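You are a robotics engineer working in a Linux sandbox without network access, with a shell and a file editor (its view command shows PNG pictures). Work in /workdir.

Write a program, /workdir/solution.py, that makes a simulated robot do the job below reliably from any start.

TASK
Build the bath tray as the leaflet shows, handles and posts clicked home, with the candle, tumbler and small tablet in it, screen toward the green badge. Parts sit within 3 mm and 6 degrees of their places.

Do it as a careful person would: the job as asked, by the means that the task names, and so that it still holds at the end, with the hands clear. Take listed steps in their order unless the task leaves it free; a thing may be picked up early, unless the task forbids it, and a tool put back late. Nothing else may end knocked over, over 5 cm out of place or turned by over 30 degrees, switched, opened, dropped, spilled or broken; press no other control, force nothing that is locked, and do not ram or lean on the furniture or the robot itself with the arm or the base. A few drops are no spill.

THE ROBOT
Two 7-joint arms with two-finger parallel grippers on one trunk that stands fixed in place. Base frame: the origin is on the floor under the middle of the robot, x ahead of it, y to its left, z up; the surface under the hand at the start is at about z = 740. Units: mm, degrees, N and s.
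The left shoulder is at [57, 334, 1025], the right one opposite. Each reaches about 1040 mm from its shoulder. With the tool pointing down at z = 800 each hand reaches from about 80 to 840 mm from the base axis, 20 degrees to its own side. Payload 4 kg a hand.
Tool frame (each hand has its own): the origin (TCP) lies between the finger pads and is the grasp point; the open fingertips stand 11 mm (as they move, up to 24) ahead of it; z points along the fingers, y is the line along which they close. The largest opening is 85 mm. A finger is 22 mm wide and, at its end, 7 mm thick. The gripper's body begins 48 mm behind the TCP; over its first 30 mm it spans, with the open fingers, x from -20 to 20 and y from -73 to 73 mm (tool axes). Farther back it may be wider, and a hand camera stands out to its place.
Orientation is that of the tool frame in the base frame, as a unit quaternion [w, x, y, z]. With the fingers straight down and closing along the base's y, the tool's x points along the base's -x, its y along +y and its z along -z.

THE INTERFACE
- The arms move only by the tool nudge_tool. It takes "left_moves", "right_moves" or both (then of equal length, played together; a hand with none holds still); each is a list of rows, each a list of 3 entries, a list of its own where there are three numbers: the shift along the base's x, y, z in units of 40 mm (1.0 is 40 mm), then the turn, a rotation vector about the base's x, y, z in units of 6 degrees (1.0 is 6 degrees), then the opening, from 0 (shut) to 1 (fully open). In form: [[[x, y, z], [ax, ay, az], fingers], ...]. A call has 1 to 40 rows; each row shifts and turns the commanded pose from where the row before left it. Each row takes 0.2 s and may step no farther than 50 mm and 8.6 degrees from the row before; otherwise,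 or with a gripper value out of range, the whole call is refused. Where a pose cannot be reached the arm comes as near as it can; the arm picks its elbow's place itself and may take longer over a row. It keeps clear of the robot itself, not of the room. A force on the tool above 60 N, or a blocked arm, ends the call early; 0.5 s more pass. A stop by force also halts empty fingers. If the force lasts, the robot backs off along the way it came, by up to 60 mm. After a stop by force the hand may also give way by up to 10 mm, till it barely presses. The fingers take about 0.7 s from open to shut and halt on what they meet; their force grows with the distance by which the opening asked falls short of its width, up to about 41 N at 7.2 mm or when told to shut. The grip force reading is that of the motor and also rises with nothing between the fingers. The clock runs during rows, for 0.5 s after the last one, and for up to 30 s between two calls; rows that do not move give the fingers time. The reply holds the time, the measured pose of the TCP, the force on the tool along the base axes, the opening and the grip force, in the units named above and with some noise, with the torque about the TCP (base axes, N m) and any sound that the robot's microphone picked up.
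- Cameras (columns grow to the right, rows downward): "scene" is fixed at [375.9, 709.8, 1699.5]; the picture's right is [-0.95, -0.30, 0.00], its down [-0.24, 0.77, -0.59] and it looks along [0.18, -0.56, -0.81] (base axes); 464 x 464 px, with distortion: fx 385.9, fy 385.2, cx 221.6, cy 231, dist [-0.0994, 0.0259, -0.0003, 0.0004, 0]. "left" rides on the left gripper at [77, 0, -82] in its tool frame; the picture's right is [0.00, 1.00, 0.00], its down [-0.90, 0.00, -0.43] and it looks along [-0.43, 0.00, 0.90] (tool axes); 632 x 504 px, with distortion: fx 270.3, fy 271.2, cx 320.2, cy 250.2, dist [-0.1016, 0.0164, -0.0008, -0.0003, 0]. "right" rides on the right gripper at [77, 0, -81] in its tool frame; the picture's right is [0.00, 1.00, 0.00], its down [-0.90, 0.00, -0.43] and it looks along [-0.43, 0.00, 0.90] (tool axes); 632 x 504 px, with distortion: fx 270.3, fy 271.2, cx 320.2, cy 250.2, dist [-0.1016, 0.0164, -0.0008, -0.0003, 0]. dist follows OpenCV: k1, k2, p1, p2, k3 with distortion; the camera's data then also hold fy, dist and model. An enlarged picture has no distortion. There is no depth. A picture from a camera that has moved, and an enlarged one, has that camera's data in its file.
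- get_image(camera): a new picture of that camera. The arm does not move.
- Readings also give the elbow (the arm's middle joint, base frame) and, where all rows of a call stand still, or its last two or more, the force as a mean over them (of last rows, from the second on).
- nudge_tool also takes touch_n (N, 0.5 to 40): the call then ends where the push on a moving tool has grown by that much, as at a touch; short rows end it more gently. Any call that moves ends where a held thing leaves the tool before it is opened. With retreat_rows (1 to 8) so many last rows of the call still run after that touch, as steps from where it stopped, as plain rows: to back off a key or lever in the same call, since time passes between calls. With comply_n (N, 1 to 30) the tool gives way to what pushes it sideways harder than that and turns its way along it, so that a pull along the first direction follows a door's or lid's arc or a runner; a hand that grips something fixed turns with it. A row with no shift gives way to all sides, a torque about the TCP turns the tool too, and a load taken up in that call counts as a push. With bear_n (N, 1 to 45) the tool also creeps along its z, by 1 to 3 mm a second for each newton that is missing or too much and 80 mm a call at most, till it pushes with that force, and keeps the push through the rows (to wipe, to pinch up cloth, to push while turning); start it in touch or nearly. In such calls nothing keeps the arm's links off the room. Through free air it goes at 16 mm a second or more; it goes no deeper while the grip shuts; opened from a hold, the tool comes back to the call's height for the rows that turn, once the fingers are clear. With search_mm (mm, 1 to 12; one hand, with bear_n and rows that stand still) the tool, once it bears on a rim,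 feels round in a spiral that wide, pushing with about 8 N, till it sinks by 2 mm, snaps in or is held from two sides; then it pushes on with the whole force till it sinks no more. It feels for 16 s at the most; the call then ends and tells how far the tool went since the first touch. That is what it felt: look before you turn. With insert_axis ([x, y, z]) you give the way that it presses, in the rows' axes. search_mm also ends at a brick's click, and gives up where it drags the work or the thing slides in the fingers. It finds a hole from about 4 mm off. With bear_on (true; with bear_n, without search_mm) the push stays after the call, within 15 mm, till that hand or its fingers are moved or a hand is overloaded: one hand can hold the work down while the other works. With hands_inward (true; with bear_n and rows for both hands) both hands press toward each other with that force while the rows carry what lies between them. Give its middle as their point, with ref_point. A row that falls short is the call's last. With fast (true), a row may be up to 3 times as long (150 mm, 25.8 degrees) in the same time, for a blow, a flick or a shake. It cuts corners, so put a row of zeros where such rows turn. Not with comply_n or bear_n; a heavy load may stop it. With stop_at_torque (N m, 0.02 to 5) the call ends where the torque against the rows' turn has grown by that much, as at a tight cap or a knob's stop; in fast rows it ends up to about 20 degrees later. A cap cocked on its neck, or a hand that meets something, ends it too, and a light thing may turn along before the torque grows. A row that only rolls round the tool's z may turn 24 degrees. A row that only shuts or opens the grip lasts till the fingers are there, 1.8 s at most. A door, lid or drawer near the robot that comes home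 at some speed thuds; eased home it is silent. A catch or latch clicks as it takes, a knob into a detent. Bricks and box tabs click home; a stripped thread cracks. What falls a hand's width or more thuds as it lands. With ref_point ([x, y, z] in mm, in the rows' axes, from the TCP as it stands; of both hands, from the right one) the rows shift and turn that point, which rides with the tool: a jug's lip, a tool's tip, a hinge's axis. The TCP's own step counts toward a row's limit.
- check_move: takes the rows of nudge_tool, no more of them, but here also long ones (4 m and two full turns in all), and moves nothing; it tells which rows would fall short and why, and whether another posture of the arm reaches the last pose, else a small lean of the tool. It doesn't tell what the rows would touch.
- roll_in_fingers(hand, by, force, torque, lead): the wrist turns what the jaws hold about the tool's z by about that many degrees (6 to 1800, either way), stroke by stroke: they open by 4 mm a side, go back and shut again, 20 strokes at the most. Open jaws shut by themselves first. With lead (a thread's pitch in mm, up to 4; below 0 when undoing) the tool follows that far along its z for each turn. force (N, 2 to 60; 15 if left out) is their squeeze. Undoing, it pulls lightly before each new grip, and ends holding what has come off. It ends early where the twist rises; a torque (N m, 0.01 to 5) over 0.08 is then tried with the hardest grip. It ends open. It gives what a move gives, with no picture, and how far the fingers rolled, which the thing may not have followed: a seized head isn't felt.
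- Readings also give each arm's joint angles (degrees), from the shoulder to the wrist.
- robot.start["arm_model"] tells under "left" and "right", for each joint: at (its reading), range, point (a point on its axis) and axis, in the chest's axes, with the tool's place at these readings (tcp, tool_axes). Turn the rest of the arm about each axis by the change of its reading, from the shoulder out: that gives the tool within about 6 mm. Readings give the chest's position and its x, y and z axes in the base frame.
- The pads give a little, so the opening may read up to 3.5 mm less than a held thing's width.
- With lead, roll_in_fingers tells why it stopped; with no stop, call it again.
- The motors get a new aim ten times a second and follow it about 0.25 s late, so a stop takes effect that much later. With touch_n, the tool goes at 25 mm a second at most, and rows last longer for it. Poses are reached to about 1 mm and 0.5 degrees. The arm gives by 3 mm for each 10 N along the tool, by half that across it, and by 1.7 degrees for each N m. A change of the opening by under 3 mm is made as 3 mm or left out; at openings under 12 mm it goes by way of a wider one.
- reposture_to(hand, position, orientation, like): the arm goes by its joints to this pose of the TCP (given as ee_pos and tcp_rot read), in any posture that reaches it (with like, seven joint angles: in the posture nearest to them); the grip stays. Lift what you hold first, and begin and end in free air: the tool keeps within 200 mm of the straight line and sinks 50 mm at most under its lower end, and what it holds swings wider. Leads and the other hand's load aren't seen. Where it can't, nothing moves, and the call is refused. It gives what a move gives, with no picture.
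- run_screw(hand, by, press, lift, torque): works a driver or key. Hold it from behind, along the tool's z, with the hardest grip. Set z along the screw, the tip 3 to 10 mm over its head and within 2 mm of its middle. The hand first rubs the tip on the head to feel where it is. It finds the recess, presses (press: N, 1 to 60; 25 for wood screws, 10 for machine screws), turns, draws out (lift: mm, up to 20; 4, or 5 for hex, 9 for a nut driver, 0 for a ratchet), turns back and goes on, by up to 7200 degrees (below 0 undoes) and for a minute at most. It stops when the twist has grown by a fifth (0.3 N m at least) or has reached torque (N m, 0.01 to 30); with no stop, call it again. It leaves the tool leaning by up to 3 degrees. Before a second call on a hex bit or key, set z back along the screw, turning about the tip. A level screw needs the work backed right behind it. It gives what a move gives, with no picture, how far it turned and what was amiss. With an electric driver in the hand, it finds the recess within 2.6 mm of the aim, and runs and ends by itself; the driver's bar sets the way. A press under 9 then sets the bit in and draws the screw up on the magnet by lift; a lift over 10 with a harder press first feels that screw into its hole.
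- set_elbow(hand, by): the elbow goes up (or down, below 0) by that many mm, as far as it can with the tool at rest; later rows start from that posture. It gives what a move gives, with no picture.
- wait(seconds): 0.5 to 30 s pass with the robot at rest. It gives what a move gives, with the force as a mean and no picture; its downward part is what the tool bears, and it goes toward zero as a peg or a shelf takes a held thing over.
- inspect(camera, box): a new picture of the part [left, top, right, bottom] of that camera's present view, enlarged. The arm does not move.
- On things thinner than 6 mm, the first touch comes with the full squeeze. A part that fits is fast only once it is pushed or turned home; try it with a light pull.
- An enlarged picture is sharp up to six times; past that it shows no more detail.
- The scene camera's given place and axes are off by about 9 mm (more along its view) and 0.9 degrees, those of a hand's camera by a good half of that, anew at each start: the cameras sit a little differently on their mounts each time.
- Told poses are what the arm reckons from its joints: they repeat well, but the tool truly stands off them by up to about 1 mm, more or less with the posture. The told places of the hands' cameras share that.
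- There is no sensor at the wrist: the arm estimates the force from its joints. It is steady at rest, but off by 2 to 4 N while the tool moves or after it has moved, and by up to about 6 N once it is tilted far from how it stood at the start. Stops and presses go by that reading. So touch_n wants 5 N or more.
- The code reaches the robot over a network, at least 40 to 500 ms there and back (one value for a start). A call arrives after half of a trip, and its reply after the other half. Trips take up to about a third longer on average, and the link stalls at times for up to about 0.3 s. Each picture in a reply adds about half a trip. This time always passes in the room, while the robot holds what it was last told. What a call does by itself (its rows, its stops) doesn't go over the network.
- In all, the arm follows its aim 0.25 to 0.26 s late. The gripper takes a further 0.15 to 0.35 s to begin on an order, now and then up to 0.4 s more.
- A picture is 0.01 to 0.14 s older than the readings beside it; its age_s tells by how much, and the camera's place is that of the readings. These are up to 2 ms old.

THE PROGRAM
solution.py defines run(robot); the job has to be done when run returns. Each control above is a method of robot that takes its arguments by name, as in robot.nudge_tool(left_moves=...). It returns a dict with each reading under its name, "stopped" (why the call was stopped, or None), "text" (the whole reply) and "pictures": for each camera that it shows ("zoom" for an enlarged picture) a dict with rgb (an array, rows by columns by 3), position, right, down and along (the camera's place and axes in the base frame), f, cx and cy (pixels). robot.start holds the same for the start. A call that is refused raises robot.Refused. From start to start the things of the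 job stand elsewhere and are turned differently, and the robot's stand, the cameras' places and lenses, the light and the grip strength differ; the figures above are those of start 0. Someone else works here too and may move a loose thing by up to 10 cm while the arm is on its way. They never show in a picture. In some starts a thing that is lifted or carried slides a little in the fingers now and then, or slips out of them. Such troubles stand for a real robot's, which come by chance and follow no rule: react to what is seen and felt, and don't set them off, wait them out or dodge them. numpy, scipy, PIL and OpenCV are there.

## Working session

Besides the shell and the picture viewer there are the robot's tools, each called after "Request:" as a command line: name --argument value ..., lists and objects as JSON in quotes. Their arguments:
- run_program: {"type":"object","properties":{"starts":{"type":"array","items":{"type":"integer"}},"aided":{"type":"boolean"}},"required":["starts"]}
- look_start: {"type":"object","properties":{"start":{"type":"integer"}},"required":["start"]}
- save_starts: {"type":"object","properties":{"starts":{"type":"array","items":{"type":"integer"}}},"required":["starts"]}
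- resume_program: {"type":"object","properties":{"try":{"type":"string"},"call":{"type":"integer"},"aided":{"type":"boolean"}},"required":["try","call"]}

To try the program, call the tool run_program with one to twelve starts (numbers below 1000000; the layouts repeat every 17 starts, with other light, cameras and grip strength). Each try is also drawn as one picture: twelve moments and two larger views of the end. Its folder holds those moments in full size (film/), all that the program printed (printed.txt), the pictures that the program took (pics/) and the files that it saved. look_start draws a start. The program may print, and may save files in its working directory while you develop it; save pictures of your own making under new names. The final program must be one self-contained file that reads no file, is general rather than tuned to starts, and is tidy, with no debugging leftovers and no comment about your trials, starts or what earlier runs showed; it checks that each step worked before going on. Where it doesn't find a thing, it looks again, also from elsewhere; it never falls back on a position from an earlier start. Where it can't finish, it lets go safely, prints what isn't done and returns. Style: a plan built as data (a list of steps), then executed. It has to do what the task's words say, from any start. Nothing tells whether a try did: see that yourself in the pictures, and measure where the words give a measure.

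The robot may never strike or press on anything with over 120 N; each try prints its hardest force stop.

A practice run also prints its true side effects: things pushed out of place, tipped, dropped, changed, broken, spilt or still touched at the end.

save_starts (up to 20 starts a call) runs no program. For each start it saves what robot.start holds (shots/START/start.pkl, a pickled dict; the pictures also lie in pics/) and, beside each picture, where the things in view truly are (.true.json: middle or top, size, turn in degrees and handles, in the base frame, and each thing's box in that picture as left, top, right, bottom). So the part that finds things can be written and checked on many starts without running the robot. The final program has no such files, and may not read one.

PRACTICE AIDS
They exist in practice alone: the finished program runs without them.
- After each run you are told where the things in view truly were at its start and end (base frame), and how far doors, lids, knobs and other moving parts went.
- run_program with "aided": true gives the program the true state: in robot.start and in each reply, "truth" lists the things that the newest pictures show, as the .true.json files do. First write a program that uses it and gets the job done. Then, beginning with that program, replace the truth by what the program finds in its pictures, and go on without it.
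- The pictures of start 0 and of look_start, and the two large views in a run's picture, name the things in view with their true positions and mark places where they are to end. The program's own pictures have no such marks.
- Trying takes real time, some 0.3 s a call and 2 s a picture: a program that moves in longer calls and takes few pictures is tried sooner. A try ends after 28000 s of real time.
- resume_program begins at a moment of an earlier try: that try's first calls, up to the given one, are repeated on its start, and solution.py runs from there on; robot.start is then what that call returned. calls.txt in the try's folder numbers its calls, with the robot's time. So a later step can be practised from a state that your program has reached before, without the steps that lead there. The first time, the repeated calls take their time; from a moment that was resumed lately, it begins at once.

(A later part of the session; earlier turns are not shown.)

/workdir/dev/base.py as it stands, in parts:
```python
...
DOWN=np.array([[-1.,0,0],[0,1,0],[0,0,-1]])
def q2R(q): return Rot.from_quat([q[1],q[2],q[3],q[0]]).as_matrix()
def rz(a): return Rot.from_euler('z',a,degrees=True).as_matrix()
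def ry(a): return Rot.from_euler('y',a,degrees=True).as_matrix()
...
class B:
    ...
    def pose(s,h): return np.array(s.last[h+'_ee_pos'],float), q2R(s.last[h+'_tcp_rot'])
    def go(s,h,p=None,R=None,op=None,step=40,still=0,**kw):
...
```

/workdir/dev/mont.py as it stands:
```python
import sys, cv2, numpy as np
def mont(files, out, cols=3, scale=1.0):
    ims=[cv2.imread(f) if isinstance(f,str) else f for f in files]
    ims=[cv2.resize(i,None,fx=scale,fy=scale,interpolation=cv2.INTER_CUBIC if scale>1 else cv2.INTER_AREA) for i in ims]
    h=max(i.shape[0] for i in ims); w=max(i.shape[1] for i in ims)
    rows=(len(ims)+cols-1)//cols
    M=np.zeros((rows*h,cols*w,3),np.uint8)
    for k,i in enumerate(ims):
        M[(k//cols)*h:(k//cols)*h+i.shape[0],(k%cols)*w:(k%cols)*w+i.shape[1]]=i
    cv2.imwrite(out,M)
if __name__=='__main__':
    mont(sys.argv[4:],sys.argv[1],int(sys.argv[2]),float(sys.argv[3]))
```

Request:
run_program --starts '[0]' --aided true

```text
start 0: the program ran to its end; ended at 8 s after 13 calls; force stops 0; side effects: none; picture: runs/003_start0/film.png
truly, at the start (base frame, mm): bath tray frame middle [535.0, 12.0, 759.0], turned -91.0 degrees; peg slat middle [482.0, 459.0, 751.0], turned 179.0 degrees; plain slat middle [482.0, -386.0, 747.0], turned -1.0 degrees; socket slat middle [569.0, 496.0, 755.0], turned -163.0 degrees; plain slat middle [374.0, 366.0, 747.0], turned -166.0 degrees; socket slat middle [545.0, -399.0, 755.0], turned 0.0 degrees; plain slat middle [754.0, 316.0, 747.0], turned 40.0 degrees; peg slat middle [389.0, -444.0, 751.0], turned -17.0 degrees; back bar middle [702.0, -391.0, 747.0], turned 110.0 degrees; grooved ledge middle [602.0, -407.0, 750.0], turned -86.0 degrees; votive dish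 middle [382.0, 61.0, 753.0], turned -21.0 degrees; tumbler holder middle [380.0, -57.0, 754.0], turned -132.0 degrees; votive candle middle [694.0, 487.0, 763.0], turned -7.0 degrees; tumbler middle [781.0, 167.0, 784.0], turned 50.0 degrees; small tablet middle [728.0, -178.0, 814.0], turned -76.0 degrees; tray handle middle [361.0, 189.0, 751.0], turned -137.0 degrees
truly, at the end (base frame, mm): bath tray frame middle [535.0, 12.0, 759.0], turned -91.0 degrees; peg slat middle [482.0, 459.0, 751.0], turned 179.0 degrees; plain slat middle [482.0, -386.0, 747.0], turned -1.0 degrees; socket slat middle [569.0, 496.0, 755.0], turned -163.0 degrees; plain slat middle [374.0, 366.0, 747.0], turned -166.0 degrees; socket slat middle [545.0, -399.0, 755.0], turned 0.0 degrees; plain slat middle [754.0, 316.0, 747.0], turned 40.0 degrees; peg slat middle [389.0, -444.0, 751.0], turned -17.0 degrees; back bar middle [702.0, -391.0, 747.0], turned 110.0 degrees; grooved ledge middle [602.0, -407.0, 750.0], turned -86.0 degrees; votive dish middle [382.0, 61.0, 753.0], turned -21.0 degrees; tumbler holder middle [380.0, -57.0, 754.0], turned -132.0 degrees; votive candle middle [694.0, 487.0, 763.0], turned -7.0 degrees; tumbler middle [781.0, 167.0, 784.0], turned 50.0 degrees; small tablet middle [728.0, -178.0, 814.0], turned -76.0 degrees; tray handle middle [361.0, 189.0, 751.0], turned -137.0 degrees
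tilt': 0, 'foot_top_z': [740.0, 765.0]}, {'name': 'tumbler holder', 'centre': [380.0, -57.0, 754.0], 'size': [59.0, 59.0, 27.0], 'yaw': -132.0, 'tilt': 0, 'foot_top_z': [740.0, 767.0]}, {'name': 'votive candle', 'centre': [694.0, 487.0, 763.0], 'size': [38.0, 38.0, 46.0], 'yaw': -7.0, 'tilt': 0, 'foot_top_z': [740.0, 786.0]}, {'name': 'tumbler', 'centre': [781.0, 167.0, 784.0], 'size': [55.0, 54.0, 88.0], 'yaw': 50.0, 'tilt': 0, 'foot_top_z': [740.0, 828.0]}, {'name': 'small tablet', 'centre': [728.0, -178.0, 814.0], 'size': [200.0, 7.0, 135.0], 'yaw': -76.0, 'tilt': 16, 'foot_top_z': [748.0, 880.0]}, {'name': 'tray handle', 'centre': [361.0, 189.0, 751.0], 'size': [22.0, 112.0, 33.0], 'yaw': -137.0, 'tilt': 90, 'foot_top_z': [740.0, 762.0]}]
['Refused', 'start']
go left [ 690.  200. 1090.] -> [ 690.3  199.8 1090.2] rot err [0.1  0.16 0.06] F [-1.3, -0.4, 1.9] w 85.2 t 3.0 None []
t: 3.0
left_ee_pos: [690.3, 199.8, 1090.2]
left_tcp_rot: [0.536, 0.0, 0.844, 0.001]
left_force: [-1.3, -0.4, 1.9]
left_wrist_torque: [0.32, 0.06, -0.01]
left_width: 85.2
left_gripper_force: 0.0
left_joint angles: [-10.3, 23.9, -41.1, 110.5, 117.3, 36.3, 60.6]
left_elbow: [222.9, 367.0, 1411.0]
right_ee_pos: [523.4, -146.0, 1035.0]
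right_tcp_rot: [0.0, 0.0, 1.0, 0.001]
right_force: [-0.1, -0.1, -0.2]
right_wrist_torque: [-0.02, 0.0, -0.15]
right_width: 85.2
right_gripper_force: 0.1
right_joint angles: [-0.9, 31.9, -39.9, 72.6, 19.9, 82.3, 142.8]
right_elbow: [279.1, -340.2, 1384.0]
left joints allow a turn about the tool's z of: [190.0, -300.0]
chest position: [0.1, 0.1, 1024.8]
chest axes: [[1.0, 0.0, 0.0001], [0.0, 1.0, 0.0], [-0.0001, 0.0, 1.0]]
dict_keys(['stopped', 'text', 't', 'left_ee_pos', 'left_tcp_rot', 'left_force', 'left_wrist_torque', 'left_width', 'left_gripper_force', 'left_joint angles', 'left_elbow', 'right_ee_pos', 'right_tcp_rot', 'right_force', 'right_wrist_torque', 'right_width', 'right_gripper_force', 'right_joint angles', 'right_elbow', "left joints allow a turn about the tool's z of", 'chest position', 'chest axes', 'truth', 'pictures'])
taken
1.45 times; it has an f, cx and cy of its own {'position': array([ 584.8,  200.7, 1054.4]), 'right': array([-0.0016,  1.    ,  0.0016]), 'down': array([-0.0054, -0.0016,  1.    ]), 'along': array([1.    , 0.0016, 0.0053]), 'f': 392.8, 'cx': 315.7, 'cy': 421.0, 'age_s': 0.032, 'rgb': (504, 632, 3)}
go left [ 500.  300. 1050.] -> [ 499.1  299.1 1050.7] rot err [-0.11 -0.46  0.  ] F [-0.2, 0.0, 3.0] w 85.2 t 8.2 None []
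```

```bash
cd /workdir; ls -R runs/003_start0; cat runs/003_start0/calls.txt | cut -c1-200
```

```text
runs/003_start0:
calls.txt
film
film.png
pics
printed.txt
solution.py

runs/003_start0/film:
00_0s.png
01_0s.png
02_0s.png
03_5s.png
04_5s.png
05_5s.png
06_5s.png
07_5s.png
08_5s.png
09_8s.png
10_8s.png
11_8s.png

runs/003_start0/pics:
000_left.json
000_left.png
000_right.json
000_right.png
000_scene.json
000_scene.png
002_left.json
002_left.png
003_zoom.json
003_zoom.png
004_zoom.json
004_zoom.png
005_zoom.json
005_zoom.png
006_zoom.json
006_zoom.png
007_zoom.json
007_zoom.png
008_zoom.json
008_zoom.png
009_zoom.json
009_zoom.png
010_zoom.json
010_zoom.png
011_zoom.json
011_zoom.png
012_zoom.json
012_zoom.png
1 3.0 s nudge_tool
2 3.1 s get_image
3 3.3 s inspect
4 3.5 s inspect
5 3.7 s inspect
6 3.9 s inspect
7 4.2 s inspect
8 4.3 s inspect
9 4.6 s inspect
10 4.8 s inspect
11 5.0 s inspect
12 5.2 s inspect
13 8.2 s nudge_tool
```

View /workdir/runs/003_start0/film.png

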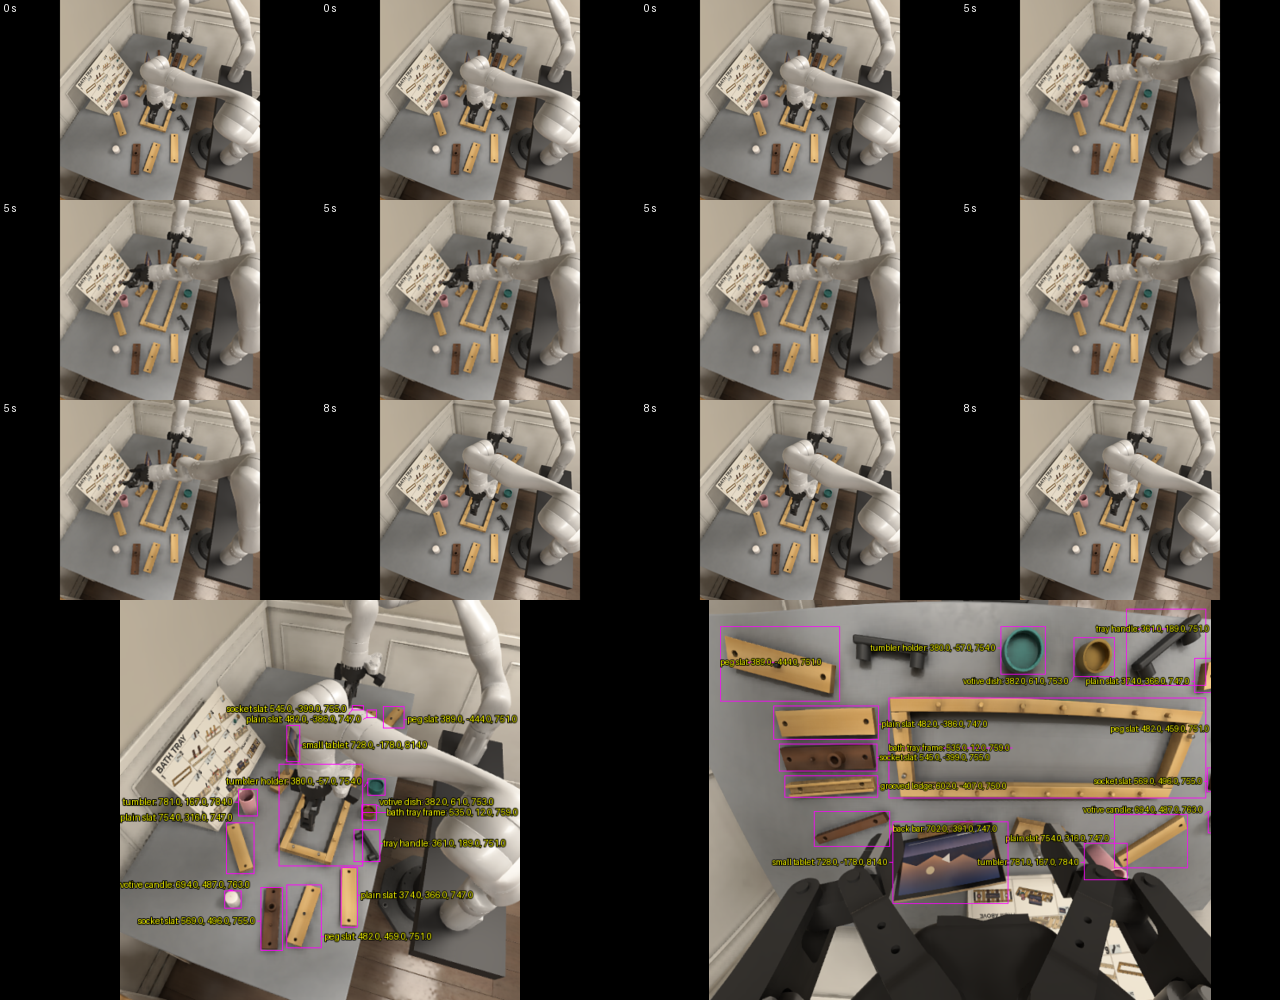

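```bash
cd /workdir; python3 - <<'E'
import cv2,sys
sys.path.insert(0,'dev')
from mont import mont
d='runs/003_start0/pics/'
mont([cv2.imread(d+f)[::-1,::-1] for f in ['002_left.png','003_zoom.png','005_zoom.png','008_zoom.png']],'dev/m.png',2,1.3)
E
```

```text
(no output)
```

View /workdir/dev/m.png

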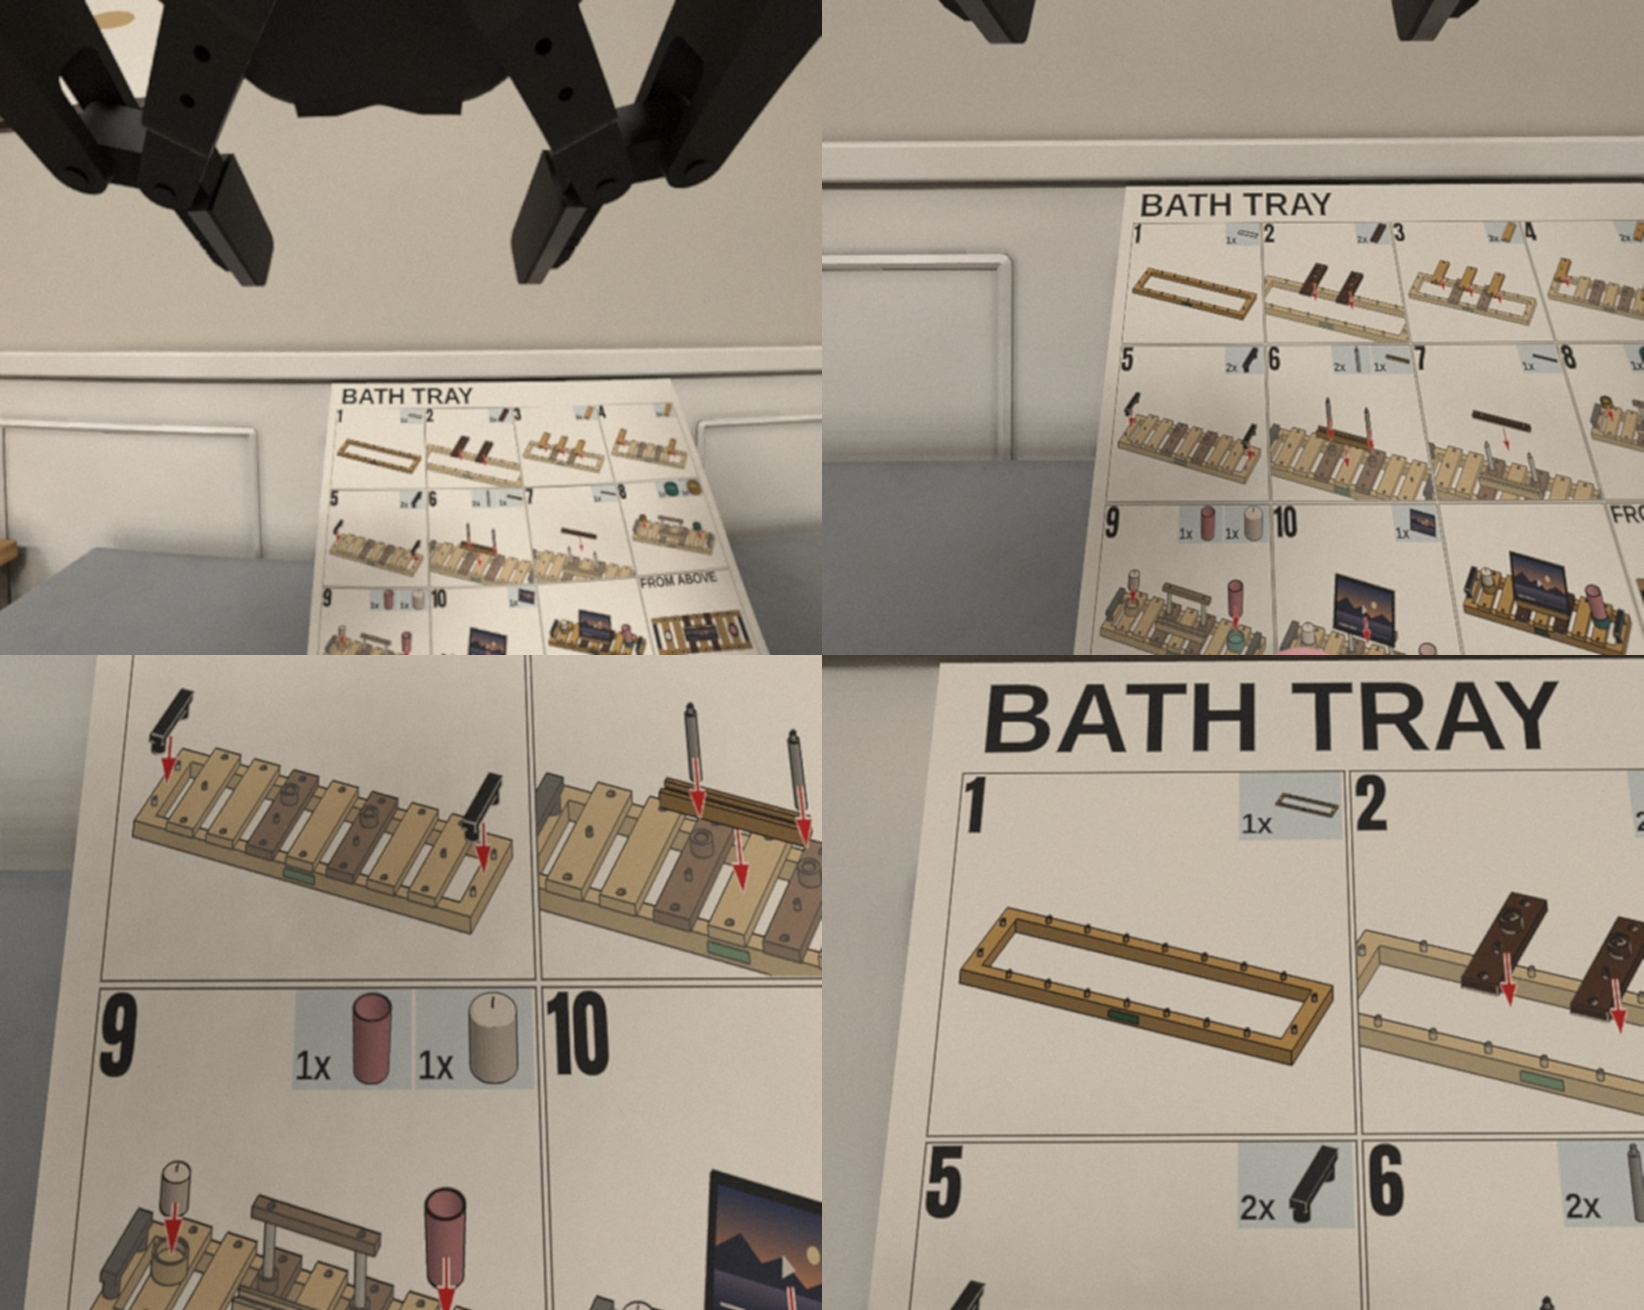

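```bash
cd /workdir; cat >> dev/base.py <<'E'
def proj(pic,P):
    d=np.asarray(P,float)-pic['position']
    x,y,z=d@pic['right'],d@pic['down'],d@pic['along']
    x,y=x/z,y/z
    if 'dist' in pic:
        k1,k2,p1,p2,k3=pic['dist']; r2=x*x+y*y; g=1+k1*r2+k2*r2*r2
        x,y=x*g+2*p1*x*y+p2*(r2+2*x*x), y*g+p1*(r2+2*y*y)+2*p2*x*y
    return np.stack([pic['f']*x+pic['cx'],pic.get('fy',pic['f'])*y+pic['cy']],-1)
def campic(b,h):
    s=b.r.start; pic=dict(s['pictures'][h]); R0=q2R(s[h+'_tcp_rot']); p0=np.array(s[h+'_ee_pos'])
    p,R=b.pose(h); M=R@R0.T
    pic['position']=p+M@(pic['position']-p0)
    for k in ('right','down','along'): pic[k]=M@pic[k]
    return pic
def zoom(b,h,P,half):
    pic=campic(b,h); u=proj(pic,P); d=(np.asarray(P)-pic['position'])@pic['along']
    w=max(53,half*pic['f']/d); hh=w*504/632
    box=[max(0,u[0]-w),max(0,u[1]-hh),min(632,u[0]+w),min(504,u[1]+hh)]
    return b.r.inspect(camera=h,box=[int(v) for v in box])
def view(b,h,P,dist,yaw=0,pitch=0,off=15):
    """camera sees P at 'off' degrees from the tool axis"""
    R=rz(yaw)@ry(-pitch)@DOWN
    ray=R@np.array([-np.sin(np.radians(off)),0,np.cos(np.radians(off))])
    cam=np.asarray(P)-ray*dist
    b.go(h,cam-R@np.array([77,0,-82]),R)
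E
cat dev/base.py > solution.py; cat >> solution.py <<'E'
def run(robot):
    b=B(robot)
    b.go('right',[480,-400,1035])
    r=b.go('left',[760,70,1040],ry(-35)@DOWN)
    robot.get_image(camera='left')
    for y in (60,150,240):
      for x in (100,210,320,430):
        robot.inspect(camera='left',box=[x,y,x+130,y+104])
    b.go('left',[600,200,1050],DOWN)
    for P,half in [([569,496,754],100),([482,459,754],100),([535,270,766],100),([361,189,754],80),([382,61,754],45),([380,-57,754],45)]:
        view(b,'left',P,250,off=0); zoom(b,'left',P,half)
    for P,half in [([380,-57,754],45),([382,61,754],45),([361,189,754],80),([535,270,766],100),([482,459,754],100),([569,496,754],100),([694,487,763],50),([781,167,784],70),([720,40,784],80)]:
        view(b,'left',P,300,pitch=30,off=20); zoom(b,'left',P,half)
    b.go('left',[500,400,1050],DOWN)
    for P,half in [([602,-407,754],100),([702,-391,754],100)]:
        view(b,'right',P,280,off=0); zoom(b,'right',P,half)
    for P,half in [([602,-407,754],70),([702,-391,754],70),([728,-178,800],120)]:
        view(b,'right',P,320,yaw=80,pitch=30,off=20); zoom(b,'right',P,half)
    for P,half in [([728,-178,800],120),([380,-245,750],80),([450,12,750],80)]:
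        view(b,'right',P,300,yaw=0,pitch=30,off=20); zoom(b,'right',P,half)
E
```

```text
(no output)
```

Request:
run_program --starts '[0]'

```text
start 0: the program ran to its end; ended at 59 s after 63 calls; force stops 0; side effects: none; picture: runs/004_start0/film.png
truly, at the start (base frame, mm): bath tray frame middle [535.0, 12.0, 759.0], turned -91.0 degrees; peg slat middle [482.0, 459.0, 751.0], turned 179.0 degrees; plain slat middle [482.0, -386.0, 747.0], turned -1.0 degrees; socket slat middle [569.0, 496.0, 755.0], turned -163.0 degrees; plain slat middle [374.0, 366.0, 747.0], turned -166.0 degrees; socket slat middle [545.0, -399.0, 755.0], turned 0.0 degrees; plain slat middle [754.0, 316.0, 747.0], turned 40.0 degrees; peg slat middle [389.0, -444.0, 751.0], turned -17.0 degrees; back bar middle [702.0, -391.0, 747.0], turned 110.0 degrees; grooved ledge middle [602.0, -407.0, 750.0], turned -86.0 degrees; votive dish middle [382.0, 61.0, 753.0], turned -21.0 degrees; tumbler holder middle [380.0, -57.0, 754.0], turned -132.0 degrees; votive candle middle [694.0, 487.0, 763.0], turned -7.0 degrees; tumbler middle [781.0, 167.0, 784.0], turned 50.0 degrees; small tablet middle [728.0, -178.0, 814.0], turned -76.0 degrees; tray handle middle [361.0, 189.0, 751.0], turned -137.0 degrees
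truly, at the end (base frame, mm): bath tray frame middle [535.0, 12.0, 759.0], turned -91.0 degrees; peg slat middle [482.0, 459.0, 751.0], turned 179.0 degrees; plain slat middle [482.0, -386.0, 747.0], turned -1.0 degrees; socket slat middle [569.0, 496.0, 755.0], turned -163.0 degrees; plain slat middle [374.0, 366.0, 747.0], turned -166.0 degrees; socket slat middle [545.0, -399.0, 755.0], turned 0.0 degrees; plain slat middle [754.0, 316.0, 747.0], turned 40.0 degrees; peg slat middle [389.0, -444.0, 751.0], turned -17.0 degrees; back bar middle [702.0, -391.0, 747.0], turned 110.0 degrees; grooved ledge middle [602.0, -407.0, 750.0], turned -86.0 degrees; votive dish middle [382.0, 61.0, 753.0], turned -21.0 degrees; tumbler holder middle [380.0, -57.0, 754.0], turned -132.0 degrees; votive candle middle [694.0, 487.0, 763.0], turned -7.0 degrees; tumbler middle [781.0, 167.0, 784.0], turned 50.0 degrees; small tablet middle [728.0, -178.0, 814.0], turned -76.0 degrees; tray handle middle [361.0, 189.0, 751.0], turned -137.0 degrees
.4] rot err [-0.34 -0.23 -0.46] F [2.0, 1.2, 1.8] w 85.2 t 17.8 None []
go left [459.  61. 922.] -> [459.9  61.3 921.1] rot err [0.11 0.46 0.11] F [-0.6, 0.9, 1.2] w 85.2 t 19.4 None []
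go left [457. -57. 922.] -> [457.3 -57.3 921.9] rot err [0.   0.   0.23] F [0.2, -0.6, 2.6] w 85.2 t 20.9 None []
go left [257.9 -57.  914.3] -> [257.3 -56.6 915.7] rot err [-0.22 -0.27 -0.06] F [0.1, -0.4, 2.3] w 85.2 t 23.0 None []
go left [259.9  61.  914.3] -> [259.8  61.7 914. ] rot err [ 0.14  0.2  -0.08] F [-0.4, 0.3, 1.9] w 85.2 t 24.6 None []
go left [238.9 189.  914.3] -> [245.  156.2 914.3] rot err [ 0.14  0.09 -0.08] F [-0.4, 0.0, 1.9] w 85.2 t 27.2 None []
go left [412.9 270.  926.3] -> [263.5 167.7 916.8] rot err [ 0.17  0.2  -0.19] F [-0.6, 0.1, 1.4] w 85.2 t 29.4 None []
go left [359.9 459.  914.3] -> [265.  170.2 918.2] rot err [0.16 0.2  0.28] F [0.3, 0.4, 0.8] w 85.2 t 30.4 None []
go left [446.9 496.  914.3] -> [267.8 173.  919. ] rot err [0.52 0.45 0.26] F [-0.4, 0.1, 1.9] w 85.2 t 31.5 None []
go left [571.9 487.  923.3] -> [275.1 179.1 919.9] rot err [0.63 0.45 0.29] F [-1.6, -0.6, 1.6] w 85.2 t 32.7 None []
go left [658.9 167.  944.3] -> [659.  167.2 944.1] rot err [0.3 0.2 0.2] F [-1.3, -0.8, 2.0] w 85.2 t 35.7 None []
go left [597.9  40.  944.3] -> [597.8  40.1 944.1] rot err [-0.28 -0.27  0.16] F [0.1, 0.1, 1.6] w 85.2 t 37.3 None []
go left [ 500.  400. 1050.] -> [ 499.5  400.  1051.1] rot err [-0.34  0.46 -0.46] F [2.2, 0.6, 2.1] w 85.2 t 40.3 None []
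go right [ 679. -407.  952.] -> [ 677.7 -408.3  952.8] rot err [0.11 0.   0.  ] F [-1.4, 0.0, 2.0] w 85.2 t 42.9 None []
go right [ 779. -391.  952.] -> [ 740.9 -397.5  951.7] rot err [-0.23  0.    0.11] F [-2.2, -0.5, 2.1] w 85.2 t 44.7 None []
go right [ 578.1 -542.4  927.2] -> [ 711.2 -425.3  946.4] rot err [-16.84  20.61 -64.66] F [-0.9, -0.5, 1.1] w 85.2 t 47.6 None []
go right [ 678.1 -526.4  927.2] -> [ 710.  -425.8  945.2] rot err [-16.91  20.5  -64.21] F [0.1, -0.5, -0.8] w 85.2 t 48.7 None []
go right [ 704.1 -313.4  973.2] -> [ 709.9 -424.9  945.9] rot err [-16.6   20.13 -64.26] F [0.0, -1.0, -0.4] w 85.2 t 49.8 None []
go right [ 605.9 -178.   960.3] -> [ 605.7 -178.9  960.6] rot err [0.02 0.2  0.36] F [-2.4, -0.4, 1.4] w 85.2 t 52.8 None []
go right [ 257.9 -245.   910.3] -> [ 346.2 -226.9  923.4] rot err [-0.08  0.09 -0.14] F [-2.3, -0.6, 0.4] w 85.2 t 55.8 None []
go right [327.9  12.  910.3] -> [328.5  11.  909.6] rot err [-0.08 -0.02 -0.14] F [-2.6, 0.4, 1.3] w 85.2 t 58.6 None []
```

```bash
cd /workdir; head -12 runs/004_start0/printed.txt; ls runs/004_start0/pics | grep png | tr '\n' ' '; python3 - <<'E'
import cv2,sys,glob
sys.path.insert(0,'dev')
from mont import mont
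d='runs/004_start0/pics/'
fs=sorted(glob.glob(d+'*zoom.png'))
mont([cv2.imread(f)[::-1,::-1] for f in fs[:12][::-1]],'dev/m.png',4,0.8)
mont(fs[12:21],'dev/m2.png',3,1)
E
```

```text
go right [ 480. -400. 1035.] -> [ 480.6 -399.2 1035. ] rot err [0. 0. 0.] F [-2.0, 0.2, 1.2] w 85.2 t 2.8 None []
go left [ 760.   70. 1040.] -> [ 759.7   69.1 1040. ] rot err [0.15 0.34 0.29] F [-0.9, -0.9, -0.1] w 85.2 t 5.2 None []
go left [ 600.  200. 1050.] -> [ 600.5  200.7 1050.1] rot err [-0.34 -0.34 -0.23] F [0.6, -0.1, 2.6] w 85.2 t 9.9 None []
go left [646. 496. 922.] -> [646.6 495.9 922. ] rot err [-0.11  0.11  0.11] F [1.2, 0.1, 2.9] w 85.2 t 12.3 None []
go left [559. 459. 922.] -> [558.5 459.4 922.3] rot err [ 0.34 -0.11  0.11] F [1.5, 0.2, 1.4] w 85.2 t 13.9 None []
go left [612. 270. 934.] -> [612.6 268.7 933.6] rot err [0.23 0.   0.11] F [0.9, 0.9, 2.3] w 85.2 t 15.8 None []
go left [438. 189. 922.] -> [437.1 189.5 922.4] rot err [-0.34 -0.23 -0.46] F [2.0, 1.2, 1.8] w 85.2 t 17.8 None []
go left [459.  61. 922.] -> [459.9  61.3 921.1] rot err [0.11 0.46 0.11] F [-0.6, 0.9, 1.2] w 85.2 t 19.4 None []
go left [457. -57. 922.] -> [457.3 -57.3 921.9] rot err [0.   0.   0.23] F [0.2, -0.6, 2.6] w 85.2 t 20.9 None []
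go left [257.9 -57.  914.3] -> [257.3 -56.6 915.7] rot err [-0.22 -0.27 -0.06] F [0.1, -0.4, 2.3] w 85.2 t 23.0 None []
go left [259.9  61.  914.3] -> [259.8  61.7 914. ] rot err [ 0.14  0.2  -0.08] F [-0.4, 0.3, 1.9] w 85.2 t 24.6 None []
go left [238.9 189.  914.3] -> [245.  156.2 914.3] rot err [ 0.14  0.09 -0.08] F [-0.4, 0.0, 1.9] w 85.2 t 27.2 None []
000_left.png 000_right.png 000_scene.png 004_left.png 005_zoom.png 006_zoom.png 007_zoom.png 008_zoom.png 009_zoom.png 010_zoom.png 011_zoom.png 012_zoom.png 013_zoom.png 014_zoom.png 015_zoom.png 016_zoom.png 020_zoom.png 022_zoom.png 024_zoom.png 027_zoom.png 029_zoom.png 031_zoom.png 034_zoom.png 036_zoom.png 038_zoom.png 041_zoom.png 043_zoom.png 045_zoom.png 047_zoom.png 050_zoom.png 052_zoom.png 056_zoom.png 058_zoom.png 060_zoom.png 063_zoom.png 065_zoom.png 067_zoom.png 070_zoom.png 072_zoom.png 
```

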